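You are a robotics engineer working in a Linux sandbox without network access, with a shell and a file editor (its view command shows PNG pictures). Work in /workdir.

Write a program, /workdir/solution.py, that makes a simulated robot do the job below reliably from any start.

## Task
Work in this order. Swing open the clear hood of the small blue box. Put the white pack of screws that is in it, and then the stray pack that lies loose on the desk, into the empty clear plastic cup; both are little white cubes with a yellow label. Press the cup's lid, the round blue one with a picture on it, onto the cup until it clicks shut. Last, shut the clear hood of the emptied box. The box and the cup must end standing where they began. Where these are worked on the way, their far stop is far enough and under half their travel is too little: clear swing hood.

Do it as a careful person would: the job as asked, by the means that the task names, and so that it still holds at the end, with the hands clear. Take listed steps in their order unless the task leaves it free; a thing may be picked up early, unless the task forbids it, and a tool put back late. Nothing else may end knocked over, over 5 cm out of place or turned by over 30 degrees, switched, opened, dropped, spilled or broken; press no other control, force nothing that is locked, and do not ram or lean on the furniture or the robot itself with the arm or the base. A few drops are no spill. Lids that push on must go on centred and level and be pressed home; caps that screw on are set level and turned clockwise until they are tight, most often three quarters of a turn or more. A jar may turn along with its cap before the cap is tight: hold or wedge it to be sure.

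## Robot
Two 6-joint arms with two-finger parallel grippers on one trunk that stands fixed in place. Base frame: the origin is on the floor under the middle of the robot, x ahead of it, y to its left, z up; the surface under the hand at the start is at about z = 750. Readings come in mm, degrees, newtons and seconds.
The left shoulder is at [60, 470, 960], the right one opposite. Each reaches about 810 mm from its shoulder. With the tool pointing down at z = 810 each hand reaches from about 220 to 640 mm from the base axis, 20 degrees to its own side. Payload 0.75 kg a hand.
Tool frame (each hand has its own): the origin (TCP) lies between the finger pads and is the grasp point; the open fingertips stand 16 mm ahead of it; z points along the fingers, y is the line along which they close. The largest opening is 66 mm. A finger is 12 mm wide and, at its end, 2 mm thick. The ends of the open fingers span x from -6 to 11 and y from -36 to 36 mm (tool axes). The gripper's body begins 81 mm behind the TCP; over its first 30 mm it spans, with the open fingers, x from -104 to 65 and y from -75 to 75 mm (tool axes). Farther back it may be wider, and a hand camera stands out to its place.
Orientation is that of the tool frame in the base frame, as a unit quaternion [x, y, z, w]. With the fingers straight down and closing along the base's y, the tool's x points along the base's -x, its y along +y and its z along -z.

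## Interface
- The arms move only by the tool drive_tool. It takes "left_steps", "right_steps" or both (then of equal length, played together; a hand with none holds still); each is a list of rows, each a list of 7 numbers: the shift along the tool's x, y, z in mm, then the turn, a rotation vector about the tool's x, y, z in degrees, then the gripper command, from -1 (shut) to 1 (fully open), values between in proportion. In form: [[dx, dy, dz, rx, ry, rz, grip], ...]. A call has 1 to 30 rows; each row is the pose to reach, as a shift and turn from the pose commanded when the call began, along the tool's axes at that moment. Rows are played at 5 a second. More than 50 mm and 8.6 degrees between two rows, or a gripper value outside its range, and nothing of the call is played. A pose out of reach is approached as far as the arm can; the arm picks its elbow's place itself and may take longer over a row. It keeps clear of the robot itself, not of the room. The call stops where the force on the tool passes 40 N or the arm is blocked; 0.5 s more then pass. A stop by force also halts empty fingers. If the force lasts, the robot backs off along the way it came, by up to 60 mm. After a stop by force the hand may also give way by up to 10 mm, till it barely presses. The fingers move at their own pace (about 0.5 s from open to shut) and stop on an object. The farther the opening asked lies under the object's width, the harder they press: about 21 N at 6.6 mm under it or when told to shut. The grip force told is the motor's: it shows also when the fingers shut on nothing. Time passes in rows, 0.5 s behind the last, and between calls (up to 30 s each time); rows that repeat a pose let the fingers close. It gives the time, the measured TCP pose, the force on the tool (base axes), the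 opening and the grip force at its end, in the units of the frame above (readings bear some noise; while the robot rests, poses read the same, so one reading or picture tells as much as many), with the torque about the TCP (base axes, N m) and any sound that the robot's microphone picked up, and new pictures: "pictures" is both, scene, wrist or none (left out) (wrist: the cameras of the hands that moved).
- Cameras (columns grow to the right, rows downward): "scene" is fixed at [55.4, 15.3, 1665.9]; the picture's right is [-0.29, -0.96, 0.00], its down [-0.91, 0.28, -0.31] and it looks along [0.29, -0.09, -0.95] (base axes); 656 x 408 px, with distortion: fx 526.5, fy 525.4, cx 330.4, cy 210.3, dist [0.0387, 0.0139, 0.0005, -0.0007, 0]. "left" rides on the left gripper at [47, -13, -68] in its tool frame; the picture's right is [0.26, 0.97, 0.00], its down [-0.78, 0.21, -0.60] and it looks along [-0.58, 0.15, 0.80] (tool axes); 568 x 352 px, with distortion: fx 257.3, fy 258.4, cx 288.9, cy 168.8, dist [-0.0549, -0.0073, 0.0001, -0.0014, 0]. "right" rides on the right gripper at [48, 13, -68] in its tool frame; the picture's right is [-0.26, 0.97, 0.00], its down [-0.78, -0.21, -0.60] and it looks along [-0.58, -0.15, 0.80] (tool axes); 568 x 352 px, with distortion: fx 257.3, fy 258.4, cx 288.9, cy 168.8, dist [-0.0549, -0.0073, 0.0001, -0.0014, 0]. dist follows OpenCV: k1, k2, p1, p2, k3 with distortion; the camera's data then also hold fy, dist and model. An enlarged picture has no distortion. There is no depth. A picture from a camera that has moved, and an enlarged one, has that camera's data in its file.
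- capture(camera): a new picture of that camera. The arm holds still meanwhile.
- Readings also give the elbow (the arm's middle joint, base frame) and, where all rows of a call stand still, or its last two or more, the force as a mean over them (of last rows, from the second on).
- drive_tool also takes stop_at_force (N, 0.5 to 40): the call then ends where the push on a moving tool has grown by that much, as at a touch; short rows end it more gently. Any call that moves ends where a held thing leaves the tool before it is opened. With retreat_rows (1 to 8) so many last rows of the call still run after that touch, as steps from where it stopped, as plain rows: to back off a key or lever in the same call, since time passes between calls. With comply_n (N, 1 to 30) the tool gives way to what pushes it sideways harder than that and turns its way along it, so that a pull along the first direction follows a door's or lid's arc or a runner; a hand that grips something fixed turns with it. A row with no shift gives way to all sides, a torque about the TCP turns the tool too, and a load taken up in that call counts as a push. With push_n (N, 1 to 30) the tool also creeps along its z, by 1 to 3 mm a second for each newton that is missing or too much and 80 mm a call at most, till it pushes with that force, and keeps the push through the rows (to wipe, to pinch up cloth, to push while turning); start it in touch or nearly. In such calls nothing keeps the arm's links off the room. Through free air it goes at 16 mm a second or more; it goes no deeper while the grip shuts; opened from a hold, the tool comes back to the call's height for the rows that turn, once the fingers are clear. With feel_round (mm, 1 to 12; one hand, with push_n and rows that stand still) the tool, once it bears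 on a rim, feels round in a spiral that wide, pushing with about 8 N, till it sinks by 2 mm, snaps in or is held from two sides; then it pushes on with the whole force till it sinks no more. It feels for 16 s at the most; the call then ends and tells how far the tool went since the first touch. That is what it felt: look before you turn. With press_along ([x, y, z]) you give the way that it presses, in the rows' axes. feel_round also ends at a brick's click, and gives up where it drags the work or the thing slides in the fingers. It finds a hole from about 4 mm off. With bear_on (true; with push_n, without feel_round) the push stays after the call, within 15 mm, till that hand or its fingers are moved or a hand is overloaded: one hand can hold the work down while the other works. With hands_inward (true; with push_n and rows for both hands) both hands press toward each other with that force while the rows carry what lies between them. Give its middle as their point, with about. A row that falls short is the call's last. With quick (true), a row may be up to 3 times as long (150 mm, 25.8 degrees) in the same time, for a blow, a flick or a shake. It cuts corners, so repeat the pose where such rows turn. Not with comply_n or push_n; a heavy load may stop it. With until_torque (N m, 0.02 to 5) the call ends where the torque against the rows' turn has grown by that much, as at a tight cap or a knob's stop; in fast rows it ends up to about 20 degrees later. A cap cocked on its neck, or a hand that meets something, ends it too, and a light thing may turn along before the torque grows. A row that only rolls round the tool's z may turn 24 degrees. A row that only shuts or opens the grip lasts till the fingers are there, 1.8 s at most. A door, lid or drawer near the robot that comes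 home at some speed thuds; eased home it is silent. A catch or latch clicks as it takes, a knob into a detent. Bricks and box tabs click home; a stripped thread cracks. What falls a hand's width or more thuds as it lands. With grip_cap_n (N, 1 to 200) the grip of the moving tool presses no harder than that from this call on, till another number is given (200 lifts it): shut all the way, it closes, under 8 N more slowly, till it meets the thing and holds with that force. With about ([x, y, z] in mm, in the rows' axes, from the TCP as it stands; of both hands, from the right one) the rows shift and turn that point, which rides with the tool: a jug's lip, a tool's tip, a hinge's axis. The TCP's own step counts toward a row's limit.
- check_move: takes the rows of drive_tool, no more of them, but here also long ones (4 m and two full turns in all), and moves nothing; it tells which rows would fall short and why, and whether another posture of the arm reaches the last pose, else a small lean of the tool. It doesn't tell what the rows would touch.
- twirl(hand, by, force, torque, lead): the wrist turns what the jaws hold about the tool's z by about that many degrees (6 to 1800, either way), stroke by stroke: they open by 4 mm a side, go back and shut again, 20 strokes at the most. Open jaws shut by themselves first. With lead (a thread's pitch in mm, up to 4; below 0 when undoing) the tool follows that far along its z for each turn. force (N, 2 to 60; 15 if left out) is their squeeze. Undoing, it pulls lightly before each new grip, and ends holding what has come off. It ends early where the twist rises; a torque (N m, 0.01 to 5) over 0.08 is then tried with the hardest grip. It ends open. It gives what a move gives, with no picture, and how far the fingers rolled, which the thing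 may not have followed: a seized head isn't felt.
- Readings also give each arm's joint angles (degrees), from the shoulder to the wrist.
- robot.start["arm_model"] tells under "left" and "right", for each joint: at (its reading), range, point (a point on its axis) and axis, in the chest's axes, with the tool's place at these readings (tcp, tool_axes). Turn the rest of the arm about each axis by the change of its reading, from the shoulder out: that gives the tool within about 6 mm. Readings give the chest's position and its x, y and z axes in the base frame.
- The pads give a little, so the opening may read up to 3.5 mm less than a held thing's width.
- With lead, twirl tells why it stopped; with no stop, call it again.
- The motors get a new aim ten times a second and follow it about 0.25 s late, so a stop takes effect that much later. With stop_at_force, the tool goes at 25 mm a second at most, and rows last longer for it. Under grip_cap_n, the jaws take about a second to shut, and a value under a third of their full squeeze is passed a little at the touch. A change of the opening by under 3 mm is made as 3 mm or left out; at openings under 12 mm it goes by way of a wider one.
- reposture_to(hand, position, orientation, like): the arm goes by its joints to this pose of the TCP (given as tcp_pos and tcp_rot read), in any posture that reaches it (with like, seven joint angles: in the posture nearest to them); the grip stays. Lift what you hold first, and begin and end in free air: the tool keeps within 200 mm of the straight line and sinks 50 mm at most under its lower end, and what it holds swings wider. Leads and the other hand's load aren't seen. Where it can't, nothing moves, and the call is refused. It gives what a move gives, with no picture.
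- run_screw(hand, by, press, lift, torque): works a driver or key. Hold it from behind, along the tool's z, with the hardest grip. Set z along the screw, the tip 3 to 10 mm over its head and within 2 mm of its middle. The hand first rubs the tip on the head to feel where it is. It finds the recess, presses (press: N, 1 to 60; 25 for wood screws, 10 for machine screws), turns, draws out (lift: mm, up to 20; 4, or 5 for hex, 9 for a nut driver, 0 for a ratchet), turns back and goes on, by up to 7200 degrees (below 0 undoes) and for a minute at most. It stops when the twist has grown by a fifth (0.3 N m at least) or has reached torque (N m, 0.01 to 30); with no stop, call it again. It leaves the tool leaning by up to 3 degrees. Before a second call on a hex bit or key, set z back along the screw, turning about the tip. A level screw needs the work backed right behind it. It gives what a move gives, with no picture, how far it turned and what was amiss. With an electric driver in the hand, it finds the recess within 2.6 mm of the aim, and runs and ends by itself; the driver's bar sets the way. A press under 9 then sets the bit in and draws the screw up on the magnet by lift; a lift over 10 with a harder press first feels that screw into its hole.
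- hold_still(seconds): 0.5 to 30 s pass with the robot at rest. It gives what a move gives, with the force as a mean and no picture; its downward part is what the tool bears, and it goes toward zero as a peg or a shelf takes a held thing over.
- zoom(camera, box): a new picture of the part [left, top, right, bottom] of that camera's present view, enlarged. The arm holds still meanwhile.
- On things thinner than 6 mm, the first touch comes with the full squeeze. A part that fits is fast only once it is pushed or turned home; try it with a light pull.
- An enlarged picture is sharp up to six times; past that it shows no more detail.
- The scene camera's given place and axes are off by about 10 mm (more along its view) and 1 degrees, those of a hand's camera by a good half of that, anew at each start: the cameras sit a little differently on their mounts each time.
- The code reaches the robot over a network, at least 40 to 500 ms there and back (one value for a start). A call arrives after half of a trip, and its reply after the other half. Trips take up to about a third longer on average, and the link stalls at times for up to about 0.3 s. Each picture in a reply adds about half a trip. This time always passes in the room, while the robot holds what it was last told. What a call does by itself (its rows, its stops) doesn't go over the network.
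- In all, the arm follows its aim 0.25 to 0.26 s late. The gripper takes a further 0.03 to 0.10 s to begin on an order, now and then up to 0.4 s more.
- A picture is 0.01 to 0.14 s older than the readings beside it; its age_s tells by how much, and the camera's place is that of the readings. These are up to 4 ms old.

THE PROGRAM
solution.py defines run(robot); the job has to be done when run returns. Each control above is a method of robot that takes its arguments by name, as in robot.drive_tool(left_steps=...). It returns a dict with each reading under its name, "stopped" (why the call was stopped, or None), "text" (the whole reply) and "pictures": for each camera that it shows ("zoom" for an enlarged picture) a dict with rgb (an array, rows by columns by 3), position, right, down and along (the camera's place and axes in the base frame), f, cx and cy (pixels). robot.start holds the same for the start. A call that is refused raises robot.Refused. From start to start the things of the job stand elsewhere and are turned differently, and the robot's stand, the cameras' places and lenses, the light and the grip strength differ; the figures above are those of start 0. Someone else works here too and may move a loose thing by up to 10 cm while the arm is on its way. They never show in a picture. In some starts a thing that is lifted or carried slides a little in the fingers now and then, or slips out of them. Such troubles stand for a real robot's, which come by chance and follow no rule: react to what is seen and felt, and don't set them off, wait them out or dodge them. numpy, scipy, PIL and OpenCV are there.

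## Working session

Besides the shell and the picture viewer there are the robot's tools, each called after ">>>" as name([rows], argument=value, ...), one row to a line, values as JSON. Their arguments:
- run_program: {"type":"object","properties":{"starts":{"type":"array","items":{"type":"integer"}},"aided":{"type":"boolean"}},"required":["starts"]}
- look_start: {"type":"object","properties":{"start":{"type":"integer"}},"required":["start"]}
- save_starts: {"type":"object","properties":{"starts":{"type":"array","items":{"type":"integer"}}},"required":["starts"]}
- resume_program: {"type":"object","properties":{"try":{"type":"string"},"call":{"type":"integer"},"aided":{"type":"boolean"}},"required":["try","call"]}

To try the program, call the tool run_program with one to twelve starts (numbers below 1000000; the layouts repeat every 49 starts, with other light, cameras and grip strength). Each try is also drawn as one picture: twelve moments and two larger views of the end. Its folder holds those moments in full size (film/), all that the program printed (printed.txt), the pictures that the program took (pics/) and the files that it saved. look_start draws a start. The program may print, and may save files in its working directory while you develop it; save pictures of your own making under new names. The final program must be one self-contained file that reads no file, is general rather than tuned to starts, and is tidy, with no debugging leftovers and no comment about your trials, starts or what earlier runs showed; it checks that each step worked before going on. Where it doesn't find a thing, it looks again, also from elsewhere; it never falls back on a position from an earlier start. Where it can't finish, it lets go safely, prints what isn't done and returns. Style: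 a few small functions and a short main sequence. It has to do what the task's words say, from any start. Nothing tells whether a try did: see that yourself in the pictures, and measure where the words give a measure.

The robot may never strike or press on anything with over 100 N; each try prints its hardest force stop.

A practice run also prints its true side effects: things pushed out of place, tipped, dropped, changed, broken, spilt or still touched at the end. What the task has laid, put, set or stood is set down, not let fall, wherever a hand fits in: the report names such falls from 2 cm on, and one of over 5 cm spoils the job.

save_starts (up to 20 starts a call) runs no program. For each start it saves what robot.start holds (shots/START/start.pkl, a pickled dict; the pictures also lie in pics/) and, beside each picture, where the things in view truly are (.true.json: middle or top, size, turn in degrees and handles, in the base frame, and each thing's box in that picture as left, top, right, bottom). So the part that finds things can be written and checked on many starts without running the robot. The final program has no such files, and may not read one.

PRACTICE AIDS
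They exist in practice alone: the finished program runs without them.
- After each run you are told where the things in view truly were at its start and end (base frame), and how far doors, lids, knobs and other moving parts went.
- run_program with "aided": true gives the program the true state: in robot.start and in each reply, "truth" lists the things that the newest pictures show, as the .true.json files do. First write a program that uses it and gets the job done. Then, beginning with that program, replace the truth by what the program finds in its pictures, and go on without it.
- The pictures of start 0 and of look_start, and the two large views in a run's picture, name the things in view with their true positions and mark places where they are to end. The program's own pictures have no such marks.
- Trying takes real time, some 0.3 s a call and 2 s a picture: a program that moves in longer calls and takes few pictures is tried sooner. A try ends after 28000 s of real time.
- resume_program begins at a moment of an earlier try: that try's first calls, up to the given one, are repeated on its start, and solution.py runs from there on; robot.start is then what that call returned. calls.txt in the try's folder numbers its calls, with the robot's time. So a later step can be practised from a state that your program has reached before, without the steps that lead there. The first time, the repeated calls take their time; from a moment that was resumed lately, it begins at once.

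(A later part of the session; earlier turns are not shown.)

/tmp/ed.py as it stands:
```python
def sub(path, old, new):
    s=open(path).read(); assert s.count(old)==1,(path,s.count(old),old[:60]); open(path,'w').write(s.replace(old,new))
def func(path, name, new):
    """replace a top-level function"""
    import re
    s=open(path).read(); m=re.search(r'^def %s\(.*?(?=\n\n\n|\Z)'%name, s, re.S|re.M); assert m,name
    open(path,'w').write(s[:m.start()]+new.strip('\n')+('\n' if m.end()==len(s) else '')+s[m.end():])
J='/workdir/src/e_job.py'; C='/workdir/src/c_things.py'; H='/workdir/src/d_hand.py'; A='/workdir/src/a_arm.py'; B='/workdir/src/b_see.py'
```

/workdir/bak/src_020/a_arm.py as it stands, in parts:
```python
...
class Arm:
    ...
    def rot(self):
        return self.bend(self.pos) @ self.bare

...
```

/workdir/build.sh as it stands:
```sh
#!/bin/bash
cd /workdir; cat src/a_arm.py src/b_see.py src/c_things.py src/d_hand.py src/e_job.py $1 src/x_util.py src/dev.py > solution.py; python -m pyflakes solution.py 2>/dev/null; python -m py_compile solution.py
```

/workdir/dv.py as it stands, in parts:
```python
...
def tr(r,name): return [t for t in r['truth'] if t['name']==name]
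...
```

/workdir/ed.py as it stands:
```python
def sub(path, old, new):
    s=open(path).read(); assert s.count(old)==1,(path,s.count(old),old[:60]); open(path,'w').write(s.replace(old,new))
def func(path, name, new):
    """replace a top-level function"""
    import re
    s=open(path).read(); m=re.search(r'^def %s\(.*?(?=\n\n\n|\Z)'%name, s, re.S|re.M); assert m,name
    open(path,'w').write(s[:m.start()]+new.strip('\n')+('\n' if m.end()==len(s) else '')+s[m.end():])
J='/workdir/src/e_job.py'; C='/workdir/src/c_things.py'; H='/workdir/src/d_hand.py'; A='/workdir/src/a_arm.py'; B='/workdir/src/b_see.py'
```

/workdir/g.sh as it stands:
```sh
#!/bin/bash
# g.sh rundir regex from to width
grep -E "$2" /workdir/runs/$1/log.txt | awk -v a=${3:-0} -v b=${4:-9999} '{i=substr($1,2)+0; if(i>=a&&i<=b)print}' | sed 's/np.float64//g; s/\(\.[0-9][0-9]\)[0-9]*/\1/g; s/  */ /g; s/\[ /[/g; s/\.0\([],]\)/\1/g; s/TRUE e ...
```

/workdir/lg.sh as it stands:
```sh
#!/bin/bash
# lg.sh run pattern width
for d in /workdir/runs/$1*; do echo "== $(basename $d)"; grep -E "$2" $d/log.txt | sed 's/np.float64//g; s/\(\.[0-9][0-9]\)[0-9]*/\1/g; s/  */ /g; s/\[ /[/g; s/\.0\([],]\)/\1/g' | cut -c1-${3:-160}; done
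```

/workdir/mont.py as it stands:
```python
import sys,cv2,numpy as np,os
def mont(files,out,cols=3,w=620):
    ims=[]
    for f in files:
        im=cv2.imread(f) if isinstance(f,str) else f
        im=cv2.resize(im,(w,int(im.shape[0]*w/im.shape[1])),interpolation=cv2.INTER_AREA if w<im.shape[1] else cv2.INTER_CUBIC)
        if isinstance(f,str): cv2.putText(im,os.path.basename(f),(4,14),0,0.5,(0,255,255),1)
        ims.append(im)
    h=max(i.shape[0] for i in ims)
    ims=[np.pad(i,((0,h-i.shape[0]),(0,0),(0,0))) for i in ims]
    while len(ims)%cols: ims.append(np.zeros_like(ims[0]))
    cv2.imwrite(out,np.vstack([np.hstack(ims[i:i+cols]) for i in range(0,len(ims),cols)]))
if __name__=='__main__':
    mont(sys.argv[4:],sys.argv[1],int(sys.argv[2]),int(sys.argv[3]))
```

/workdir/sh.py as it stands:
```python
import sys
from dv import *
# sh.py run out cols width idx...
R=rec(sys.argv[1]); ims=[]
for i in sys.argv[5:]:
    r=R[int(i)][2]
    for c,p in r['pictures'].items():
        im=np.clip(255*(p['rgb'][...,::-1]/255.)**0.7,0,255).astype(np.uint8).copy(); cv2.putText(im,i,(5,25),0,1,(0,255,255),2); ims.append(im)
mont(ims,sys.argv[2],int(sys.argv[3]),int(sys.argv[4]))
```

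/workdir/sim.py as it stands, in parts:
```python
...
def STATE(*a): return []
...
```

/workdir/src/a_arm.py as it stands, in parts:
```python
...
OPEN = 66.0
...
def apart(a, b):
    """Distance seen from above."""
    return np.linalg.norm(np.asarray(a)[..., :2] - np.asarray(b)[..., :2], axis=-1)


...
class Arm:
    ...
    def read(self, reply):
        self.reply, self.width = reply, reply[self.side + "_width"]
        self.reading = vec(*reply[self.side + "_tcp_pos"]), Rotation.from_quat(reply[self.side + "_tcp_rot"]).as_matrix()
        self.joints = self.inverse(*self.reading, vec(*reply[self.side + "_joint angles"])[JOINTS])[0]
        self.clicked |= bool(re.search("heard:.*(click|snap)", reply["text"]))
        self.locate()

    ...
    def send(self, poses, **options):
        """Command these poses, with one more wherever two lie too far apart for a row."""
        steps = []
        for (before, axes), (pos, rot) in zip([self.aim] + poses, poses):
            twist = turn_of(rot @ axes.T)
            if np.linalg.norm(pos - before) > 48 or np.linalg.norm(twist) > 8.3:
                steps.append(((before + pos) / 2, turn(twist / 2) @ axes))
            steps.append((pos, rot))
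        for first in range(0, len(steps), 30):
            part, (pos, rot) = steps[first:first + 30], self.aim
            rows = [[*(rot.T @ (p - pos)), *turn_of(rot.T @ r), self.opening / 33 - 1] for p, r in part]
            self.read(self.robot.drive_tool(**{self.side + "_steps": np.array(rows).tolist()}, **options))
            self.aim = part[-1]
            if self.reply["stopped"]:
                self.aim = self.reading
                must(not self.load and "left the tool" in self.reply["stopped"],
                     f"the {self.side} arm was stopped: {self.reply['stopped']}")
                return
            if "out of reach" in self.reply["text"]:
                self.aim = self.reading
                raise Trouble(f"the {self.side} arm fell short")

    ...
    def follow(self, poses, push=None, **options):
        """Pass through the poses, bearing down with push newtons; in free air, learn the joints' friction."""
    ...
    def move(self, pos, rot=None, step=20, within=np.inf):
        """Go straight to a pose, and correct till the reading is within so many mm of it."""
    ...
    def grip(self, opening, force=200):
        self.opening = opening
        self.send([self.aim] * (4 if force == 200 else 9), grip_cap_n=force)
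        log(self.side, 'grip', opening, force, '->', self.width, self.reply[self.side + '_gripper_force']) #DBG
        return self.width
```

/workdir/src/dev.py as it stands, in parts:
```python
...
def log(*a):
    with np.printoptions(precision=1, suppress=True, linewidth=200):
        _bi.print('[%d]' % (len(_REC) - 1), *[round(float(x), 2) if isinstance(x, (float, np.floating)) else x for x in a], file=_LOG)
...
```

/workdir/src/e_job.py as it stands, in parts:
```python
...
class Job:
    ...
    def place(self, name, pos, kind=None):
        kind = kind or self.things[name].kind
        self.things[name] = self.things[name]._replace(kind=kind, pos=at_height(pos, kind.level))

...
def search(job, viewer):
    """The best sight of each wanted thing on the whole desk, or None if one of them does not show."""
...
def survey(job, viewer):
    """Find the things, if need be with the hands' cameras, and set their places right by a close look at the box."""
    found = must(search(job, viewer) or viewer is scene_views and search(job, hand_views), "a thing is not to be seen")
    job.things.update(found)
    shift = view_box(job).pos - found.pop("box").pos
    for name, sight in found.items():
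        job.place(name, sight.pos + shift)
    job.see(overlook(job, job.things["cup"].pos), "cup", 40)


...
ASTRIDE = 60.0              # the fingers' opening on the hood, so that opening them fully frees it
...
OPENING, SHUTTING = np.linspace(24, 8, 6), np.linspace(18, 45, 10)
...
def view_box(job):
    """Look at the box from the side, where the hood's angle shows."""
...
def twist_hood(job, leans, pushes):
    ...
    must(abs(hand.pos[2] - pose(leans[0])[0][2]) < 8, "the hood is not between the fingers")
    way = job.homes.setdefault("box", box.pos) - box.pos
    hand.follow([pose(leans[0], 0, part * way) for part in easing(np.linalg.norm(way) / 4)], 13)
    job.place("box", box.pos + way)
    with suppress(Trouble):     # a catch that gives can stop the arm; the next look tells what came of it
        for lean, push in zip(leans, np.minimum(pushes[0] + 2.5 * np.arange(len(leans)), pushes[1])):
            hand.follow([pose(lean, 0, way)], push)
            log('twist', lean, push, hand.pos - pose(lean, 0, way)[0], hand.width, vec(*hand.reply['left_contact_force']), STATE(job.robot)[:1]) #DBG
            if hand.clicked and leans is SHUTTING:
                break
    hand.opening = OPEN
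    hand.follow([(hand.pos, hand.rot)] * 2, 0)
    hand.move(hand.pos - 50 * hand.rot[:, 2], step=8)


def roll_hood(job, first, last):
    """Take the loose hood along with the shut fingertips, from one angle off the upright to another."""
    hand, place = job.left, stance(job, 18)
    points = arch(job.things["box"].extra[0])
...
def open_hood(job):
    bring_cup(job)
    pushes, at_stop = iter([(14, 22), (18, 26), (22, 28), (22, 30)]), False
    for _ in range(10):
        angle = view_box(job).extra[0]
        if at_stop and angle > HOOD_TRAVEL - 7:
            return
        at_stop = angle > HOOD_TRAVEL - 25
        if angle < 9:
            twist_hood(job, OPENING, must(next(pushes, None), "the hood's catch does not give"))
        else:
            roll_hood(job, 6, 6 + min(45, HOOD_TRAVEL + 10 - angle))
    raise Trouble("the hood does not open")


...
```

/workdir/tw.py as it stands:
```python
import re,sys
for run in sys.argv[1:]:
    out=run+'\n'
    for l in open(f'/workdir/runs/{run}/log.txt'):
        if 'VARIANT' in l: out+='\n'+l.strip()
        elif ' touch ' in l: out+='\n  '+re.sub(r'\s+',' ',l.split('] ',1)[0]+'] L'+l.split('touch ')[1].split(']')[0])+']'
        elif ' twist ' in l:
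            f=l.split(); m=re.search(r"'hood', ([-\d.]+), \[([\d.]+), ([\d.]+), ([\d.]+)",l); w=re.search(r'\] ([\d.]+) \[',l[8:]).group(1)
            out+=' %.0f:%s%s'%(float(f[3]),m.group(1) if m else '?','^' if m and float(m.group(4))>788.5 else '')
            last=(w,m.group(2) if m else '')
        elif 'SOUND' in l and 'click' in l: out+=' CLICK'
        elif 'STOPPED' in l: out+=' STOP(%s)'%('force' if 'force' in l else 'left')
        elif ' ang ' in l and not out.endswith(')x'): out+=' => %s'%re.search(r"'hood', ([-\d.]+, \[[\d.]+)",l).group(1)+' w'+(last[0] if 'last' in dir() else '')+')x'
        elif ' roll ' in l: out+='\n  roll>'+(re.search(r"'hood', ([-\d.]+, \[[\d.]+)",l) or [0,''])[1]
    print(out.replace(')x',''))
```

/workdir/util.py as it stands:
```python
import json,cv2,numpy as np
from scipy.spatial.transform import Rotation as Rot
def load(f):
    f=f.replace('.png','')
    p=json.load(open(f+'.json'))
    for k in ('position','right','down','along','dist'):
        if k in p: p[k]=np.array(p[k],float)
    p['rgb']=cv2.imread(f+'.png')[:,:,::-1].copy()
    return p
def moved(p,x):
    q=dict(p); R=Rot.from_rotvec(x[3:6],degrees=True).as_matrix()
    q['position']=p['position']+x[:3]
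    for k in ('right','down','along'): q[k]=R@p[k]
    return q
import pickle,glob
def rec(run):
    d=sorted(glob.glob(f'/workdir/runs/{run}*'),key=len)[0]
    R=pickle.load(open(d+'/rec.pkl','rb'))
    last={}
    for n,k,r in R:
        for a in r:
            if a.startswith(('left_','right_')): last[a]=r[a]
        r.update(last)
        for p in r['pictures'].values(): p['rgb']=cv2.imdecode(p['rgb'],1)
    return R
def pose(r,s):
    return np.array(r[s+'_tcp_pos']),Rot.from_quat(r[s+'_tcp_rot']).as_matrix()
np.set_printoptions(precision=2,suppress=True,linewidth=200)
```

```bash
cd /workdir && python - <<'E'
exec(open('/workdir/ed.py').read())
sub(J,"""            if hand.clicked and leans is SHUTTING:
                break
    hand.opening = OPEN
    hand.follow([(hand.pos, hand.rot)] * 2, 0)
    hand.move(hand.pos - 50 * hand.rot[:, 2], step=8)
""","""            if hand.clicked and leans is SHUTTING:
                break
            if hand.width > OPEN - 3:
                hand.opening = ASTRIDE - 3
    hand.follow([(hand.pos, hand.rot)] * 2, 0)      # fingers that open under load would wedge on the hood
    log('eased', hand.width, STATE(job.robot)[:1]) #DBG
    hand.grip(OPEN)
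    log('freed', hand.width, STATE(job.robot)[:1]) #DBG
    hand.move(hand.pos - 50 * hand.rot[:, 2], step=8)
""")
E
./build.sh; ./g.sh 030_start14 "TROUBLE|sight box|survey|sight pack|touch" 1 400 200 | cut -c1-220 | head -40
```

```text
[15] survey box 758.0 [517.6 -0.8 756.7] [13.8 14.5 14.7 17.6 29.2 63.1] e [-4.4 -25.8] -0.0
[15] survey lid 866.0 [477.8 -320.9 865.7] [21.9 24.3 33.5 33.8 70.9 71.2] e [-2.2 -20.9] 
[15] survey cup 839.5 [443.9 -191.3 837.7] [24.1 27.6 29.8 33.4 46. 74.5] e [-2.1 -22.3] 
[15] survey stray 771.5 [307.9 -160.3 772.2] [42.2 49. 49.3 49.8 66.4 86.5] e [0.9 -25.3] 
[19] left sight box [523.2 33.6 755.2] [1. 1.6 0.8] [0.8] 0.66
[21] left sight box [528.5 29.7 758.1] [0.2 0.7 1. ] [0.3] 0.66
[36] left sight box [529.9 28. 758.7] [0.1 0.6 0.5] [0.3] 0.67
[38] left sight box [529. 25.4 758.3] [0.1 0.5 -0.4] [-0.1] 0.67
[41] touch 24.0 [-1. -0.6 1.5] 61.0 [0.1 -2.5 12.5]
[52] left sight box [547.7 41.8 758. ] [0.4 -2.1 21.3] [14.1] 0.15
[52] TROUBLE the box is not where it was [('hood', 26.8, [499, 81, 788]), ('screws', [502, 81, 765], 0), ('cup', [446, -169, 795], 0), ('screws', [307, -135, 761], 0)]
[65] survey box 758.0 [494.4 53.2 757.5] [12.9 14.5 15. 28.9 66.4 66.5] e [-4.6 -27.8] 26.8
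[65] survey lid 866.0 [477.8 -320.9 865.7] [22.9 24.5 33.6 34. 70.9 71.3] e [-2.2 -20.9] 
[65] survey cup 839.5 [443.9 -191.3 837.8] [22.6 27.2 27.9 29.9 49.7 73.8] e [-2.1 -22.3] 
[65] survey stray 771.5 [307.9 -160.3 772.2] [41.1 48.8 49.7 50.1 66.5 86.5] e [0.9 -25.3] 
[69] left sight box [505.7 80.7 760.1] [0.1 0.7 25.6] [28.2] 0.61
[72] left sight box [505.6 80. 759.3] [0.1 0.7 25.5] [28.1] 0.66
[87] left sight box [505.7 80.4 759.1] [-0. 0.8 25.7] [28.7] 0.68
[89] left sight box [505.8 80.3 758.6] [0. 0.7 25.7] [28.2] 0.66
[98] left sight box [505.1 77.5 758.7] [-0. 0.5 25.7] [66.1] 0.6
[107] left sight box [507. 76.4 758.5] [-0. 0.5 25.5] [72.8] 0.59
[111] left sight box [508.1 75.3 758.2] [0.4 -0.3 25.8] [72.3] 0.55
[113] left sight box [507.9 75.7 757.5] [0. -0.2 25.8] [72.5] 0.62
[114] left sight pack [499.4 72.4 774.2] [-0.2 -0.5 33.9] [] 0.83
[139] right sight pack [397.5 -13.8 771.2] [-0.8 0.7 -33. ] [] 0.82
[141] right sight pack [397.7 -13.8 770.5] [0.2 0.8 -32.8] [] 0.81
[143] right sight pack [400.1 -27.1 771.4] [-0.7 -0.4 -17.6] [] 0.13
[143] TROUBLE the pack is not where it was [('hood', 72, [497, 75, 788]), ('screws', [367, -102, 761], 0), ('cup', [446, -169, 795], 0), ('screws', [307, -135, 761], 0), ('lid', [480, -300, 863], 0)]
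[157] survey box 758.0 [492.7 47.3 757.1] [13.2 13.9 14.5 28.8 32. 63.5] e [-4.3 -27.7] 72.0
[157] survey lid 866.0 [477.8 -320.9 865.7] [22.8 24.7 33.7 33.7 70.9 71.4] e [-2.2 -20.9] 
[157] survey cup 839.5 [443.9 -191.4 837.8] [24.2 25.7 26.4 31.5 51.7 73.2] e [-2.1 -22.4] 
[157] survey stray 771.5 [365.9 -127.1 771.7] [48.9 49.3 65.8 66.3 86.9 87.2] e [-1.1 -25.1] 
[157] survey pack 771.5 [307.9 -160.3 772.2] [48.7 48.9 49.3 49.9 66.3 86.4] e [0.9 -25.3] 
[161] left sight box [504.4 74.5 758.3] [-0. -0. 26.7] [73.8] 0.64
[164] left sight box [504.1 74.8 758.6] [-0.1 0.7 26.7] [72.3] 0.63
[175] right sight pack [310.2 -142.7 773.7] [5.2 1.6 -44.9] [] 0.85
[177] right sight pack [311.1 -142.5 769.7] [-1.1 0.4 -45.3] [] 0.82
[179] right sight pack [310.8 -143.3 770. ] [-0.6 -0.2 -44.7] [] 0.82
[199] right sight pack [370.2 -110.9 772.6] [1.8 -0.5 -33.7] [] 0.76
[201] right sight pack [370.6 -110.6 771.1] [-1.1 0.2 -33.5] [] 0.83
```

```bash
cd /workdir && python - <<'E'
import sys; sys.path.insert(0,'/workdir')
import util, numpy as np
R=util.rec('030_start14')
for i in list(range(46,53))+[106,107]+list(range(283,298)):
    n,k,r=R[i]; print(i,n[:5],r['left_tcp_pos'],r['left_width'],[(t['now'],t['pivot']) for t in r.get('truth',[]) if 'now' in t and 'hood' in t['name']],[(t['turn']) for t in r.get('truth',[]) if 'hood box' in t['name']], r['stopped'])
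E
```

```text
Traceback (most recent call last):
  File "<stdin>", line 5, in <module>
KeyError: 'turn'
```

```bash
cd /workdir && python - <<'E'
import sys; sys.path.insert(0,'/workdir')
import util, numpy as np
R=util.rec('030_start14')
print([t for t in R[46][2]['truth'] if 'hood box' in t['name']])
for i in list(range(46,53))+[107]+list(range(283,298)):
    n,k,r=R[i]; print(i,n[:5],r['left_tcp_pos'],r['left_width'],[(t['now'],t['pivot']) for t in r.get('truth',[]) if 'now' in t and 'hood' in t['name']],[(t.get('yaw')) for t in r.get('truth',[]) if 'hood box' in t['name']], r['stopped'])
E
```

```text
[{'name': 'blue swing-hood box', 'centre': [527.0, 25.0, 772.0], 'size': [73.0, 78.0, 44.0], 'yaw': -90.0, 'tilt': 0, 'foot_top_z': [750.0, 794.0]}]
46 drive [515.5, 31.0, 822.7] 61.8 [(0.3, [521.0, 25.0, 788.0])] [-90.0] None
47 drive [517.3, 30.8, 824.3] 61.4 [(0.2, [521.0, 25.0, 788.0])] [-89.0] None
48 drive [519.5, 30.9, 823.5] 62.3 [(6.1, [521.0, 26.0, 788.0])] [-89.0] None
49 drive [518.2, 30.9, 819.5] 66.1 [(12.9, [518.0, 25.0, 788.0])] [-89.0] None
50 drive [510.5, 51.2, 856.7] 66.1 [(13.7, [510.0, 46.0, 825.0])] [-89.0] None
51 drive [473.7, 50.4, 882.9] 65.9 [(26.8, [499.0, 81.0, 788.0])] [-64.0] None
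52 zoom [473.7, 50.4, 882.9] 65.9 [(26.8, [499.0, 81.0, 788.0])] [-64.0] None
107 zoom [446.8, 76.8, 886.8] 65.9 [(72.0, [500.0, 77.0, 788.0])] [-64.0] None
283 zoom [450.9, 76.6, 885.8] 65.5 [(9.9, [504.0, 77.0, 788.0])] [-64.0] None
284 drive [481.4, 68.6, 875.7] 59.7 [(9.9, [504.0, 77.0, 788.0])] [-64.0] None
285 drive [494.0, 74.8, 827.1] 59.7 [(10.1, [503.0, 76.0, 788.0])] [-64.0] None
286 drive [494.4, 76.4, 822.9] 60.8 [(18.1, [500.0, 76.0, 788.0])] [-63.0] None
287 drive [506.5, 61.6, 823.3] 59.7 [(17.4, [511.0, 64.0, 788.0])] [-67.0] stopped in row 6 (left hand): the held thing left the tool; the commanded pose is now the measured one
288 drive [520.7, 34.1, 823.0] 59.9 [(18.4, [523.0, 43.0, 788.0])] [-68.0] None
289 drive [519.0, 33.6, 822.4] 59.9 [(15.6, [523.0, 43.0, 788.0])] [-68.0] None
290 drive [517.6, 33.1, 821.8] 59.9 [(12.8, [523.0, 43.0, 788.0])] [-68.0] None
291 drive [516.0, 32.6, 821.1] 59.9 [(9.5, [523.0, 43.0, 788.0])] [-68.0] None
292 drive [514.9, 32.0, 819.6] 59.9 [(5.7, [523.0, 43.0, 788.0])] [-68.0] None
293 drive [513.2, 30.9, 819.1] 59.1 [(3.4, [523.0, 43.0, 788.0])] [-69.0] None
294 drive [511.8, 29.2, 817.3] 61.9 [(0.2, [524.0, 43.0, 788.0])] [-69.0] None
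295 drive [511.2, 28.5, 815.8] 65.9 [(0.0, [524.0, 43.0, 788.0])] [-69.0] None
296 drive [481.8, 21.9, 856.4] 65.9 [(-0.0, [523.0, 43.0, 788.0])] [-69.0] None
297 drive [449.5, 55.4, 887.8] 65.9 [(-0.0, [523.0, 43.0, 788.0])] [-69.0] None
```

```bash
cd /workdir && python - <<'E'
exec(open('/workdir/ed.py').read())
sub(A,'''                     f"the {self.side} arm was stopped: {self.reply['stopped']}")
                return
''','''                     f"the {self.side} arm was stopped: {self.reply['stopped']}")
                return self.send(steps[first + int(re.search(r"\\d+", self.reply["stopped"])[0]):], **options)
''')
sub(J,'''        angle = view_box(job).extra[0]
        if job.left.clicked and angle < 8:
            return
        job.left.clicked = False
        if angle > 12:
''','''        angle = view_box(job).extra[0]
        job.left.clicked &= angle < 8
        if job.left.clicked and apart(job.things["box"].pos, job.homes["box"]) < 15:
            return
        if angle > 12:
''')
sub(J,'''    job.things.update(found)
    shift = view_box(job).pos - found.pop("box").pos
    for name, sight in found.items():
        job.place(name, sight.pos + shift)
''','''    before = dict(job.things)
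    job.things.update(found)
    shift = view_box(job).pos - found.pop("box").pos
    for name, sight in found.items():
        job.place(name, sight.pos + shift)
    if "pack" in found:     # the packs look alike; they are told apart by the one that has stayed put
        twins = job.things["pack"], job.things["stray"]
        job.things["pack"], job.things["stray"] = min(twins, twins[::-1], key=lambda pair: min(
            apart(pair[0].pos, before["pack"].pos), apart(pair[1].pos, before["stray"].pos)))
''')
E
grep -h incup runs/02[3-9]*/log.txt runs/030*/log.txt | sed -E "s/\('hood'[^)]*\)//; s/\('(cup|lid)'[^)]*\)//g; s/'screws', //g" | cut -c1-150; grep -h "STOPPED" runs/0[23]*/log.txt | cut -c1-90 | sed -E 's/^\[[0-9]+\] //' | sort | uniq -c
```

```text
[181] incup 0.68 0.44 [, ([337.0, -69.0, 782.0], 6), , ([289.0, -217.0, 761.0], 0), ]
[206] incup 0.61 0.82 [, ([336.0, -68.0, 781.0], 6), , ([336.0, -67.0, 803.0], 6), ]
[149] incup 0.64 0.5 [, ([392.0, -28.0, 782.0], 4), , ([253.0, -131.0, 761.0], 0), ]
[174] incup 0.34 0.68 [, ([392.0, -26.0, 782.0], 5), , ([389.0, -25.0, 804.0], 5), ]
[125] incup 0.6 0.43 [, ([437.0, -27.0, 782.0], 6), , ([438.0, -252.0, 761.0], 0), ]
[167] incup 0.59 0.75 [, ([437.0, -28.0, 781.0], 6), , ([436.0, -26.0, 803.0], 6), ]
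[279] incup 0.68 0.3 [, ([356.0, -35.0, 782.0], 2), , ([317.0, -154.0, 761.0], 0), ]
[308] incup 0.6 0.76 [, ([355.0, -39.0, 782.0], 3), , ([355.0, -40.0, 804.0], 3), ]
[212] incup 0.68 0.1 [, ([419.0, -22.0, 783.0], 7), , ([434.0, -133.0, 761.0], 0), ]
[290] incup 0.5 0.62 [, ([420.0, -23.0, 781.0], 5), , ([418.0, -25.0, 803.0], 5), ]
[155] incup 0.72 0.28 [, ([257.0, -30.0, 782.0], 5), , ([369.0, -142.0, 761.0], 0), ]
[198] incup 0.67 0.84 [, ([258.0, -30.0, 782.0], 5), , ([257.0, -30.0, 804.0], 5), ]
[139] incup 0.73 0.54 [, ([447.0, -168.0, 782.0], 6), , ([307.0, -135.0, 761.0], 0), ]
[165] incup 0.38 0.68 [, ([447.0, -168.0, 781.0], 5), , ([447.0, -168.0, 803.0], 5), ]
[136] incup 0.64 0.49 [, ([368.0, 1.0, 782.0], 5), , ([253.0, -131.0, 761.0], 0), ]
[164] incup 0.48 0.73 [, ([364.0, 0.0, 782.0], 5), , ([363.0, -2.0, 804.0], 5), ]
[173] incup 0.76 0.54 [, ([358.0, -17.0, 781.0], 7), , ([434.0, -133.0, 761.0], 0), ]
[216] incup 0.35 0.76 [, ([357.0, -18.0, 781.0], 7), , ([358.0, -18.0, 803.0], 7), ]
[147] incup 0.67 0.44 [, ([255.0, -12.0, 784.0], 2), , ([369.0, -142.0, 761.0], 0), ]
[194] incup 0.65 0.82 [, ([252.0, -13.0, 781.0], 4), , ([253.0, -12.0, 803.0], 4), ]
[143] incup 0.69 0.28 [, ([326.0, -64.0, 782.0], 5), , ([318.0, -281.0, 761.0], 0), ]
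[167] incup 0.51 0.83 [, ([325.0, -62.0, 782.0], 5), , ([327.0, -63.0, 804.0], 5), ]
[195] incup 0.67 0.27 [, ([367.0, -102.0, 761.0], 0), , ([445.0, -170.0, 782.0], 5), ]
[220] incup 0.43 0.58 [, ([443.0, -171.0, 804.0], 5), , ([444.0, -169.0, 782.0], 5), ]
[145] incup 0.63 0.23 [, ([253.0, -8.0, 783.0], 5), , ([369.0, -142.0, 761.0], 0), ]
[187] incup 0.64 0.8 [, ([253.0, -9.0, 782.0], 5), , ([251.0, -9.0, 804.0], 5), ]
      1 STOPPED stopped in row 1 (left hand): the held thing left the tool; the commanded po
      2 STOPPED stopped in row 2 (left hand): the force on the tool passed its limit at 40 N
      2 STOPPED stopped in row 2 (left hand): the force on the tool passed its limit at 40 N 
     18 STOPPED stopped in row 2 (left hand): the held thing left the tool; the commanded po
      3 STOPPED stopped in row 2 (left hand): the held thing left the tool; the commanded pos
      1 STOPPED stopped in row 3 (left hand): the held thing left the tool; the commanded po
      2 STOPPED stopped in row 4 (left hand): the held thing left the tool; the commanded po
      1 STOPPED stopped in row 4 (right hand): the force on the tool passed its limit at 40 
      1 STOPPED stopped in row 5 (left hand): the held thing left the tool; the commanded po
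      1 STOPPED stopped in row 5 (left hand): the held thing left the tool; the commanded pos
      5 STOPPED stopped in row 6 (left hand): the held thing left the tool; the commanded po
      2 STOPPED stopped in row 7 (left hand): the held thing left the tool; the commanded po
```

```bash
cd /workdir && ./build.sh
```

```text
(no output)
```

>>> run_program(starts=[1,14,15,22,27], aided=true)

```text
start 1: the program ran to its end; ended at 618 s after 324 calls; force stops 0; side effects: none; picture: runs/031_start1/film.png
truly, at the start (base frame, mm): clear swing hood middle [468.0, 25.0, 803.0], turned to -0.0 degrees (shut 0.0, open 72.0); sealed pack of screws middle [467.0, 25.0, 765.0], turned -90.0 degrees; clear water cup middle [378.0, -58.0, 795.0], turned 158.0 degrees; sealed pack of screws middle [237.0, -280.0, 761.0], turned -103.0 degrees; blue cup lid middle [430.0, -300.0, 863.0], turned -90.0 degrees; large water bottle middle [538.0, 229.0, 907.0], turned -50.0 degrees; blue swing-hood box middle [479.0, 25.0, 772.0], turned -90.0 degrees; white talc bottle middle [430.0, -300.0, 803.0], turned -90.0 degrees; loudspeaker module middle [534.0, -218.0, 755.0], turned -87.0 degrees; red precision screwdriver middle [609.0, -96.0, 754.0], turned -131.0 degrees; steel wristwatch middle [732.0, 12.0, 899.0], turned -62.0 degrees; white phone battery middle [583.0, -196.0, 755.0], turned -87.0 degrees; used tissue wad middle [596.0, -251.0, 753.0]; opened grey phone middle [597.0, -195.0, 753.0], turned -87.0 degrees; small black screwdriver middle [654.0, -7.0, 753.0], turned 58.0 degrees; blue pry stick middle [673.0, -35.0, 753.0], turned -120.0 degrees
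truly, at the end (base frame, mm): clear swing hood middle [463.0, 29.0, 803.0], turned to -0.0 degrees (shut 0.0, open 72.0); clear water cup middle [376.0, -55.0, 795.0], turned 157.0 degrees; black head mount plate middle [524.0, -545.0, 758.0], turned -86.0 degrees; white talc bottle cap middle [430.0, -300.0, 855.0], turned -90.0 degrees; short side strap middle [522.0, -509.0, 757.0]; large water bottle middle [538.0, 229.0, 907.0], turned -50.0 degrees; black head strap middle [568.0, -547.0, 759.0]; white talc bottle middle [430.0, -300.0, 803.0], turned -90.0 degrees; light blue taped cable middle [536.0, -703.0, 713.0]
truly, parts that move: clear swing hood turns from 0 (shut) to 72 (open) degrees: -0 at the start, -0 to 72 on the way, -0 at the end; watch bracelet end turns from 0 (shut) to 100 (open) degrees: -0 at the start, -0 to -0 on the way, -0 at the end; warmer switch slides from 0 (shut) to 16 (open) mm: -0 at the start, -0 to -0 on the way, -0 at the end
Trouble: the cup is not where it was set
Done.

start 14: the program ran to its end; ended at 434 s after 229 calls; force stops 1, the hardest at 48 N; side effects: none; picture: runs/031_start14/film.png
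truly, at the start (base frame, mm): clear swing hood middle [518.0, 25.0, 803.0], turned to -0.0 degrees (shut 0.0, open 72.0); sealed pack of screws middle [517.0, 25.0, 765.0], turned -90.0 degrees; clear water cup middle [446.0, -169.0, 795.0], turned -120.0 degrees; sealed pack of screws middle [307.0, -135.0, 761.0], turned -130.0 degrees; blue bottle cap middle [588.0, 229.0, 1061.0], turned -50.0 degrees; blue cup lid middle [480.0, -300.0, 863.0], turned -90.0 degrees; large water bottle middle [588.0, 229.0, 907.0], turned -50.0 degrees; blue swing-hood box middle [529.0, 25.0, 772.0], turned -90.0 degrees; white talc bottle middle [480.0, -300.0, 803.0], turned -90.0 degrees; loudspeaker module middle [584.0, -218.0, 755.0], turned -87.0 degrees; red precision screwdriver middle [659.0, -96.0, 754.0], turned -131.0 degrees
truly, at the end (base frame, mm): clear swing hood middle [518.0, 22.0, 803.0], turned to -0.0 degrees (shut 0.0, open 72.0); white talc bottle cap middle [480.0, -300.0, 855.0], turned -90.0 degrees; blue bottle cap middle [588.0, 229.0, 1061.0], turned -50.0 degrees; large water bottle middle [588.0, 229.0, 907.0], turned -50.0 degrees; white talc bottle middle [480.0, -300.0, 803.0], turned -90.0 degrees
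truly, parts that move: clear swing hood turns from 0 (shut) to 72 (open) degrees: -0 at the start, -0 to 72 on the way, -0 at the end; warmer switch slides from 0 (shut) to 16 (open) mm: -0 at the start, -0 to -0 on the way, -0 at the end; watch bracelet end turns from 0 (shut) to 100 (open) degrees: -0 at the start, -0 to -0 on the way, -0 at the end
Done.

start 15: the program ran to its end; ended at 569 s after 298 calls; force stops 0; side effects: none; picture: runs/031_start15/film.png
truly, at the start (base frame, mm): clear swing hood middle [468.0, 75.0, 803.0], turned to -0.0 degrees (shut 0.0, open 72.0); sealed pack of screws middle [467.0, 75.0, 765.0], turned -90.0 degrees; clear water cup middle [349.0, 0.0, 795.0], turned -133.0 degrees; sealed pack of screws middle [314.0, -88.0, 761.0], turned 2.0 degrees; blue cup lid middle [430.0, -250.0, 863.0], turned -90.0 degrees; white talc bottle middle [430.0, -250.0, 803.0], turned -90.0 degrees; blue bottle cap middle [538.0, 279.0, 1061.0], turned -50.0 degrees; large water bottle middle [538.0, 279.0, 907.0], turned -50.0 degrees; blue swing-hood box middle [479.0, 75.0, 772.0], turned -90.0 degrees; loudspeaker module middle [534.0, -168.0, 755.0], turned -87.0 degrees; white phone battery middle [583.0, -146.0, 755.0], turned -87.0 degrees; used tissue wad middle [596.0, -201.0, 753.0]; opened grey phone middle [597.0, -145.0, 753.0], turned -87.0 degrees; green main board middle [616.0, -300.0, 755.0], turned 112.0 degrees; red precision screwdriver middle [609.0, -46.0, 754.0], turned -131.0 degrees; black main board middle [646.0, -142.0, 755.0], turned -87.0 degrees
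truly, at the end (base frame, mm): clear swing hood middle [468.0, 75.0, 803.0], turned to -0.0 degrees (shut 0.0, open 72.0); clear water cup middle [347.0, -4.0, 795.0], turned -137.0 degrees; blue bottle cap middle [538.0, 279.0, 1061.0], turned -50.0 degrees; large water bottle middle [538.0, 279.0, 907.0], turned -50.0 degrees; black head mount plate middle [524.0, -495.0, 758.0], turned -86.0 degrees; short side strap middle [522.0, -459.0, 757.0]; black head strap middle [568.0, -497.0, 759.0]; light blue taped cable middle [536.0, -653.0, 713.0]; white talc bottle cap middle [430.0, -250.0, 855.0], turned -90.0 degrees
truly, parts that move: clear swing hood turns from 0 (shut) to 72 (open) degrees: -0 at the start, -0 to 72 on the way, -0 at the end; watch bracelet end turns from 0 (shut) to 100 (open) degrees: -0 at the start, -0 to -0 on the way, -0 at the end; warmer switch slides from 0 (shut) to 16 (open) mm: -0 at the start, -0 to -0 on the way, -0 at the end
Done.

start 22: the program ran to its end; ended at 577 s after 286 calls; force stops 0; side effects: none; picture: runs/031_start22/film.png
truly, at the start (base frame, mm): clear swing hood middle [518.0, 75.0, 803.0], turned to -0.0 degrees (shut 0.0, open 72.0); sealed pack of screws middle [517.0, 75.0, 765.0], turned -90.0 degrees; clear water cup middle [410.0, 30.0, 795.0], turned -21.0 degrees; sealed pack of screws middle [281.0, -188.0, 761.0], turned -120.0 degrees; blue bottle cap middle [588.0, 279.0, 1061.0], turned -50.0 degrees; blue cup lid middle [480.0, -250.0, 863.0], turned -90.0 degrees; large water bottle middle [588.0, 279.0, 907.0], turned -50.0 degrees; blue swing-hood box middle [529.0, 75.0, 772.0], turned -90.0 degrees; white talc bottle middle [480.0, -250.0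, 803.0], turned -90.0 degrees; loudspeaker module middle [584.0, -168.0, 755.0], turned -87.0 degrees
truly, at the end (base frame, mm): clear swing hood middle [515.0, 72.0, 803.0], turned to -0.0 degrees (shut 0.0, open 72.0); sealed pack of screws middle [410.0, 33.0, 780.0], turned -128.0 degrees; clear water cup middle [410.0, 32.0, 795.0], turned -12.0 degrees; sealed pack of screws middle [410.0, 34.0, 802.0], turned -124.0 degrees; blue bottle cap middle [588.0, 279.0, 1061.0], turned -50.0 degrees; large water bottle middle [588.0, 279.0, 907.0], turned -50.0 degrees; black head mount plate middle [574.0, -494.0, 758.0], turned -86.0 degrees; short side strap middle [572.0, -459.0, 757.0]
truly, parts that move: clear swing hood turns from 0 (shut) to 72 (open) degrees: -0 at the start, -0 to 72 on the way, -0 at the end; watch bracelet end turns from 0 (shut) to 100 (open) degrees: -0 at the start, -0 to -0 on the way, -0 at the end
Done.

start 27: the program ran to its end; ended at 531 s after 270 calls; force stops 0; side effects: none; picture: runs/031_start27/film.png
truly, at the start (base frame, mm): clear swing hood middle [468.0, 75.0, 803.0], turned to -0.0 degrees (shut 0.0, open 72.0); sealed pack of screws middle [467.0, 75.0, 765.0], turned -90.0 degrees; clear water cup middle [366.0, 63.0, 795.0], turned -132.0 degrees; sealed pack of screws middle [352.0, -82.0, 761.0], turned 132.0 degrees; blue bottle cap middle [538.0, 279.0, 1061.0], turned -50.0 degrees; large water bottle middle [538.0, 279.0, 907.0], turned -50.0 degrees; blue cup lid middle [430.0, -250.0, 863.0], turned -90.0 degrees; white talc bottle middle [430.0, -250.0, 803.0], turned -90.0 degrees; blue swing-hood box middle [479.0, 75.0, 772.0], turned -90.0 degrees; loudspeaker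 module middle [534.0, -168.0, 755.0], turned -87.0 degrees
truly, at the end (base frame, mm): clear swing hood middle [466.0, 75.0, 803.0], turned to -0.0 degrees (shut 0.0, open 72.0); clear water cup middle [362.0, 64.0, 795.0], turned -131.0 degrees; large water bottle middle [538.0, 279.0, 907.0], turned -50.0 degrees; black head mount plate middle [524.0, -495.0, 758.0], turned -86.0 degrees; short side strap middle [522.0, -459.0, 757.0]; black head strap middle [568.0, -497.0, 759.0]; white talc bottle cap middle [430.0, -250.0, 855.0], turned -90.0 degrees; light blue taped cable middle [536.0, -653.0, 713.0]; blue cup lid middle [362.0, 64.0, 840.0], turned -74.0 degrees; white talc bottle middle [430.0, -250.0, 803.0], turned -90.0 degrees
truly, parts that move: clear swing hood turns from 0 (shut) to 72 (open) degrees: -0 at the start, -0 to 72 on the way, -0 at the end; warmer switch slides from 0 (shut) to 16 (open) mm: -0 at the start, -0 to -0 on the way, -0 at the end; watch bracelet end turns from 0 (shut) to 100 (open) degrees: -0 at the start, -0 to -0 on the way, -0 at the end; black phone power key slides from 0 (shut) to 1 (open) mm: -0 at the start, -0 to -0 on the way, -0 at the end
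Done.
```

```bash
cd /workdir && cat > au.py <<'E'
"""audit of aided runs: python au.py 031"""
import sys,glob,re,pickle,os,numpy as np
for d in sorted(sum((glob.glob(f'/workdir/runs/{p}*') for p in sys.argv[1:]),[])):
    R=pickle.load(open(d+'/rec.pkl','rb')); log=open(d+'/log.txt').read()
    lift=0; tilt={}; last={}; first={}; ev=[]
    for i,(n,k,r) in enumerate(R):
        for t in r.get('truth') or []:
            nm=t['name']
            if nm=='blue swing-hood box': lift=max(lift,t['centre'][2]-772)
            if nm in('blue swing-hood box','clear water cup','white talc bottle','large water bottle','blue cup lid'):
                tilt[nm]=max(tilt.get(nm,0),t.get('tilt',0)); last[nm]=t; first.setdefault(nm,t)
        s=re.search(r'heard:(.*)',r['text'])
        if s: ev.append(f"{i}:"+' '.join(re.findall('click|snap|thud|crack|knock|[a-z]{5,}',s[1])[:2]))
        if r.get('stopped') and 'left the tool' not in r['stopped']: ev.append(f"{i}:STOP")
    off={k.split()[-1] if 'bottle' not in k else k.split()[1]:int(np.linalg.norm(np.subtract(last[k]['centre'],first[k]['centre'])[:2])) for k in last if 'lid' not in k}
    errs=[]
    for m in re.finditer(r'\] lid (\[[^\]]*\]).*',log):
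        c=re.search(r"'cup', \[([^\]]*)\]",m[0]); l=re.search(r"'lid', \[([^\]]*)\], (\d+)",m[0])
        if c and l: errs.append((np.subtract(eval(l[1]),eval(c[1])).astype(int).tolist(),int(l[2])))
    pr=re.findall(r'\] press (\d+)',log)
    print(os.path.basename(d),'lift',lift,'tilt',{k.split()[-1] if 'bottle' not in k else k.split()[1]:v for k,v in tilt.items() if v>1},'off',{k:v for k,v in off.items() if v>1},'lid',errs,'press',pr[-1:],ev,re.findall(r'\[(\d+)\] TROUBLE ([^\[]*)',log))
E
python au.py 031; python tw.py 031_start1 031_start14 031_start15 031_start22 031_start27 | grep -v "^$" | cut -c1-150 | grep -v roll; ./lg.sh 031 "eased|freed" | cut -c1-100 | head -20
```

```text
031_start1 lift 0 tilt {} off {'cup': 3, 'box': 7} lid [([0, -1, 46], 1)] press ['16'] ['212:snap', '248:click'] [('275', 'the cup is not where it was set ')]
031_start14 lift 0 tilt {} off {'cup': 2, 'box': 2} lid [([1, 0, 46], 0)] press ['4'] ['180:snap', '220:click', '220:STOP'] []
031_start15 lift 0 tilt {'cup': 2, 'lid': 2} off {'cup': 4} lid [([0, 0, 46], 0)] press ['8'] ['223:snap', '264:click'] []
031_start22 lift 0 tilt {'lid': 3} off {'cup': 2, 'box': 3} lid [([0, 0, 45], 0)] press [] ['217:snap', '255:click'] []
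031_start27 lift 1.0 tilt {'cup': 3} off {'cup': 4, 'box': 2} lid [([0, -1, 46], 0)] press ['12'] ['203:snap', '239:click'] []
031_start1
  [62] L24.0 [-0.9 0.3 -0.4] 14:0.1 16:0.2 19:0.3 22:5.2 22:8.2 22:11.5 STOP(left)
  [243] L18.0 [-1.6 -0.1 -1.2] 17:10.0 20:6.7 22:4.2 CLICK 24:0.2
031_start14
  [41] L24.0 [-0.4 0.2 1. ] 14:0.1 16:0.2 19:0.3 22:0.4 22:5.6 22:8.6
  [211] L18.0 [-0.4 0.1 0.5] 17:16.5 20:13.2 22:10.4 24:7.1 27:4.7 30:3.8 32:1.5 STOP(force) CLICK
031_start15
  [59] L24.0 [-0.7 -0.4 -0. ] 14:0.2 16:4.5 19:7.4 22:11.0 22:14.2 22:17.5
  [76] L24.0 [-2.1 1.5 -1.3] 18:18.7 20:22.0 23:25.0 26:28.5 26:31.6 26:35.1
  [254] L18.0 [-1.2 0.4 -1.1] STOP(left) 17:23.4 20:18.9 22:14.4 24:13.4 27:10.3 30:7.2 32:4.6 33:1.2 CLICK 33:-0.0
031_start22
  [59] L24.0 [-1.6 -0.9 3.1] 14:0.3 16:0.2 19:0.3 22:7.6 22:10.7 22:14.2
  [249] L18.0 [-0.1 0.4 -0. ] 17:12.1 20:8.6 22:5.6 24:4.3 CLICK 27:-0.0
031_start27
  [59] L24.0 [-0.8 -0. -0.3] 14:0.1 16:0.3 19:1.8 22:7.4 22:10.8 22:14.1
  [234] L18.0 [-0.2 0.7 -0.2] 17:9.6 20:6.3 22:3.9 CLICK 24:-0.0
== 031_start1
[70] eased 57.8 [('hood', 13.1, [474, 24, 788])]
[71] freed 65.9 [('hood', 13.1, [475, 24, 788])]
[249] eased 61.4 [('hood', -0, [469, 29, 788])]
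[250] freed 65.9 [('hood', -0, [469, 29, 788])]
== 031_start14
[49] eased 62.5 [('hood', 9, [522, 25, 788])]
[50] freed 65.9 [('hood', 10.7, [522, 25, 788])]
[221] eased 56.4 [('hood', -0, [523, 23, 788])]
[222] freed 65.9 [('hood', -0, [523, 23, 788])]
== 031_start15
[67] eased 61.6 [('hood', 17.7, [470, 78, 788])]
[68] freed 65.9 [('hood', 17.6, [470, 78, 788])]
[84] eased 61.6 [('hood', 35.3, [471, 76, 788])]
[85] freed 65.9 [('hood', 34.2, [471, 76, 788])]
[265] eased 61.4 [('hood', 0, [472, 76, 788])]
[266] freed 65.9 [('hood', -0, [473, 75, 788])]
== 031_start22
[67] eased 59.6 [('hood', 12.5, [518, 76, 788])]
[68] freed 66.0 [('hood', 12.7, [518, 76, 788])]
```

```bash
cd /workdir && ./g.sh 031_start15 "sight box|->" 68 76 200; ./g.sh 031_start1 "sight|->|grip|TROUBLE" 255 325 250 | cut -c1-230; echo; cat runs/03[01]*/log.txt | grep -A1 "sight box" | grep -v "^--" | paste - - | sed -E 's/.*\[ ?(-?[0-9.]+) ?\] ([0-9.]+)\t.* (-?[0-9.]+)$/\1 \3 \2/' | awk 'NF==3 && ($1-$2>4 || $2-$1>4)'
```

```text
[68] left grip 66.0 200 -> 65.9 0.1
[73] left sight box [462.2 70.7 760.7] [1.5 -1.6 -1.3] [2.5] 0.56
[73] -> [461.3 70.4 758. ] off [-0. -0.1 0.2 1.8 0.4 0.5] e [-7.7 -7.6] 15.4
[261] right sight shut cup [374.8 -111.7 843.1] [0.6 0.2 0. ] [] 0.89
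[261] -> [374.9 -112. 843. ] off [-0.1 -0.1 0.2 -2.3 2. -2.8] e [0.9 -7. ] 
[263] right sight shut cup [375.1 -111.8 842.4] [0.8 -0.5 0. ] [] 0.89
[263] -> [374.7 -112.3 843. ] off [-0.1 -0.1 0.3 -2.3 2.1 -2.7] e [0.7 -7.3] 
[266] right sight shut cup [375. -111.9 841.9] [0.4 -0.3 -0. ] [] 0.82
[266] -> [374.7 -112.3 843. ] off [-0.1 -0.2 0.3 -2.3 2.1 -2.7] e [0.7 -7.3] 
[268] right grip 0 8 -> 61.8 6.8
[272] right grip 66.0 200 -> 65.9 0.0
[275] right sight shut cup [390. -77.1 843.4] [-0. 0.8 -0. ] [] 0.88
[275] -> [390.2 -76.9 843. ] off [-0.1 -0.2 0.3 -2.4 2. -2.7] e [1.2 -7.9] 
[275] TROUBLE the cup is not where it was set [('hood', -0, [467, 30, 788]), ('screws', [390, -68, 780], 7), ('cup', [389, -69, 795], 0), ('screws', [391, -67, 802], 7), ('lid', [389, -69, 840], 0)]
[292] left sight box [478. 37.4 758.3] [-0.2 0.3 1.4] [2.] 0.66
[292] -> [477.7 38. 758. ] off [-0.1 0.4 0.3 -3.7 -0.9 -0.1] e [10.7 8. ] -0.0
[295] left sight box [477.2 38.3 758.3] [0.1 0.3 1.4] [1.2] 0.66
[295] -> [476.9 38.5 758. ] off [-0.1 0.3 0.4 -3.6 -0.9 -0.1] e [9.9 8.5] -0.0
[303] right sight shut cup [389.6 -78.1 841.8] [0.1 -0.1 0.1] [] 0.83
[303] -> [390.2 -77.1 843. ] off [-0.1 -0. 0.1 -2.4 2.1 -2.7] e [1.2 -8.1] 
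[306] right sight shut cup [390.5 -76.3 843.3] [0.6 0.1 -0. ] [] 0.89
[306] -> [390.9 -76.1 843. ] off [-0.1 0.1 -0.1 -2.4 2.1 -2.8] e [1.9 -7.1] 
[308] right sight shut cup [391.3 -75.9 842.3] [0.4 -0.2 0. ] [] 0.89
[308] -> [391.2 -76.1 843. ] off [-0.1 0.1 -0. -2.4 2.1 -2.8] e [2.2 -7.1] 
[311] right sight shut cup [391.7 -75.6 841.7] [0.5 -0.5 -0. ] [] 0.82
[311] -> [391.4 -75.8 843. ] off [-0.1 0. 0. -2.4 2.1 -2.8] e [2.4 -6.8] 
[313] right grip 0 8 -> 61.4 6.6
[317] right grip 66.0 200 -> 65.4 0.1
[320] right sight shut cup [378.2 -62.7 842.9] [0.5 -0.6 0. ] [] 0.89
[320] -> [378.1 -62.9 843. ] off [-0.1 -0. 0.1 -2.4 2.2 -2.7] e [2.1 -7.9] 

-7.5 13.6 0.36
28.2 12.9 0.36
54. 59.4 0.57
2.5 15.4 0.56
```

```bash
cd /workdir && cat > tr.py <<'E'
"""python tr.py RUN side name from to : hand pose and true pose of a thing per call"""
import sys,util,numpy as np
run,side,name,a,b=sys.argv[1:6]
R=util.rec(run)
for i in range(int(a),int(b)+1):
    n,k,r=R[i]
    if n!='drive_tool' and len(sys.argv)<7: continue
    print(i,r.get(side+'_tcp_pos'),r.get(side+'_width'),r.get(side+'_contact_force'),[([int(v) for v in t['centre']],t.get('tilt'),t.get('now',t.get('yaw'))) for t in r.get('truth') or [] if name in t['name']], (r['stopped'] or '')[:50])
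E
python tr.py 031_start1 right "water cup" 264 276; python sh.py 031_start15 v/a.png 2 500 58 73; cat dv.py | head -40
```

```text
264 [358.6, -115.3, 864.2] 65.9 [14.7, 15.3, -3.0] [([374, -105, 795], 0, 164.0)] 
265 [360.6, -116.0, 850.2] 65.9 [2.6, 4.3, 6.8] [([374, -105, 795], 0, 164.0)] 
267 [376.6, -99.0, 846.5] 65.9 [-13.9, -14.3, 0.0] [([374, -105, 795], 0, 163.0)] 
268 [377.1, -98.7, 846.4] 61.8 [-6.8, -7.0, 3.2] [([376, -105, 795], 1, 163.0)] 
269 [376.2, -100.0, 857.0] 61.8 [-1.0, -0.6, -9.8] [([375, -107, 806], 1, 163.0)] 
270 [380.9, -50.9, 860.5] 61.8 [-15.4, -18.8, -1.2] [([380, -58, 810], 1, 163.0)] 
271 [380.2, -50.2, 847.1] 61.8 [4.8, 5.1, 4.5] [([379, -56, 796], 1, 163.0)] 
272 [379.9, -50.3, 846.6] 65.9 [1.6, 1.8, 6.0] [([381, -59, 795], 1, 160.0)] 
273 [378.0, -48.9, 885.6] 65.9 [0.2, -2.2, -9.0] [([389, -69, 795], 0, 158.0)] 
274 [377.6, -49.9, 895.4] 65.9 [16.8, 20.6, -2.3] [([389, -69, 795], 0, 158.0)] 
276 [378.2, -50.1, 953.2] 65.9 [-4.9, -3.7, -8.9] [([389, -69, 795], 0, 158.0)] 
import sys,os,copy,time
from util import *
from mont import mont
def log(*a): pass
for f in ('a_arm','b_see','c_things'):
    if os.path.exists(f'/workdir/src/{f}.py'): exec(open(f'/workdir/src/{f}.py').read())
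def tr(r,name): return [t for t in r['truth'] if t['name']==name]
def draw(pic,v,feats,scale=1.5,gain=1.4):
    im=np.clip((np.exp(v.light[...,::-1])-12)*gain,0,255).astype(np.uint8)
    im=cv2.resize(im,None,fx=scale,fy=scale,interpolation=cv2.INTER_CUBIC)
    for f in feats:
        P=f[1] if isinstance(f,tuple) else f
        for p in v.pixel(P.reshape(-1,2,3)).mean(1):
            if np.isfinite(p).all() and abs(p).max()<5000: cv2.circle(im,(int(round((p[0]+.5)*scale-.5)),int(round((p[1]+.5)*scale-.5))),1,(0,0,255),-1)
    return im
def show(v,model,s,scale=1.5,gain=1.2): 
    return draw(0,v,[e.pieces@s.rot.T+s.pos for e in model((v.place-s.pos)@s.rot,*s.extra)],scale,gain)
def toolview(r,c):
    v=View(r['pictures'][c]);t,R=pose(r,c); v.place=R.T@(v.place-t); v.axes=v.axes@R; return v
def calib(R,c):
    P=[r for n,k,r in R if c in r['pictures'] and r[c+'_width']>65]
    pic=dict(P[0]['pictures'][c]); pic['rgb']=np.mean([r['pictures'][c]['rgb'] for r in P],0).astype(np.float32)
    t,o=pose(P[0],c); v=View(pic).moved(-o.T@t,o.T)
    S=[snap(v,finger_model,vec(x,y,z),np.eye(3),[6,6,6,.4,.4,.4],12) for x in (-8,0,8) for y in (-8,0,8) for z in (-7,7)]
    return max(S,key=lambda s:s.match)
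def cview(r,c,m,key='zoom'):
    t,o=pose(r,c)
    return View(r['pictures'][key]).moved(-o.T@t,o.T).moved(-m.rot.T@m.pos,m.rot.T).moved(t,o)
```

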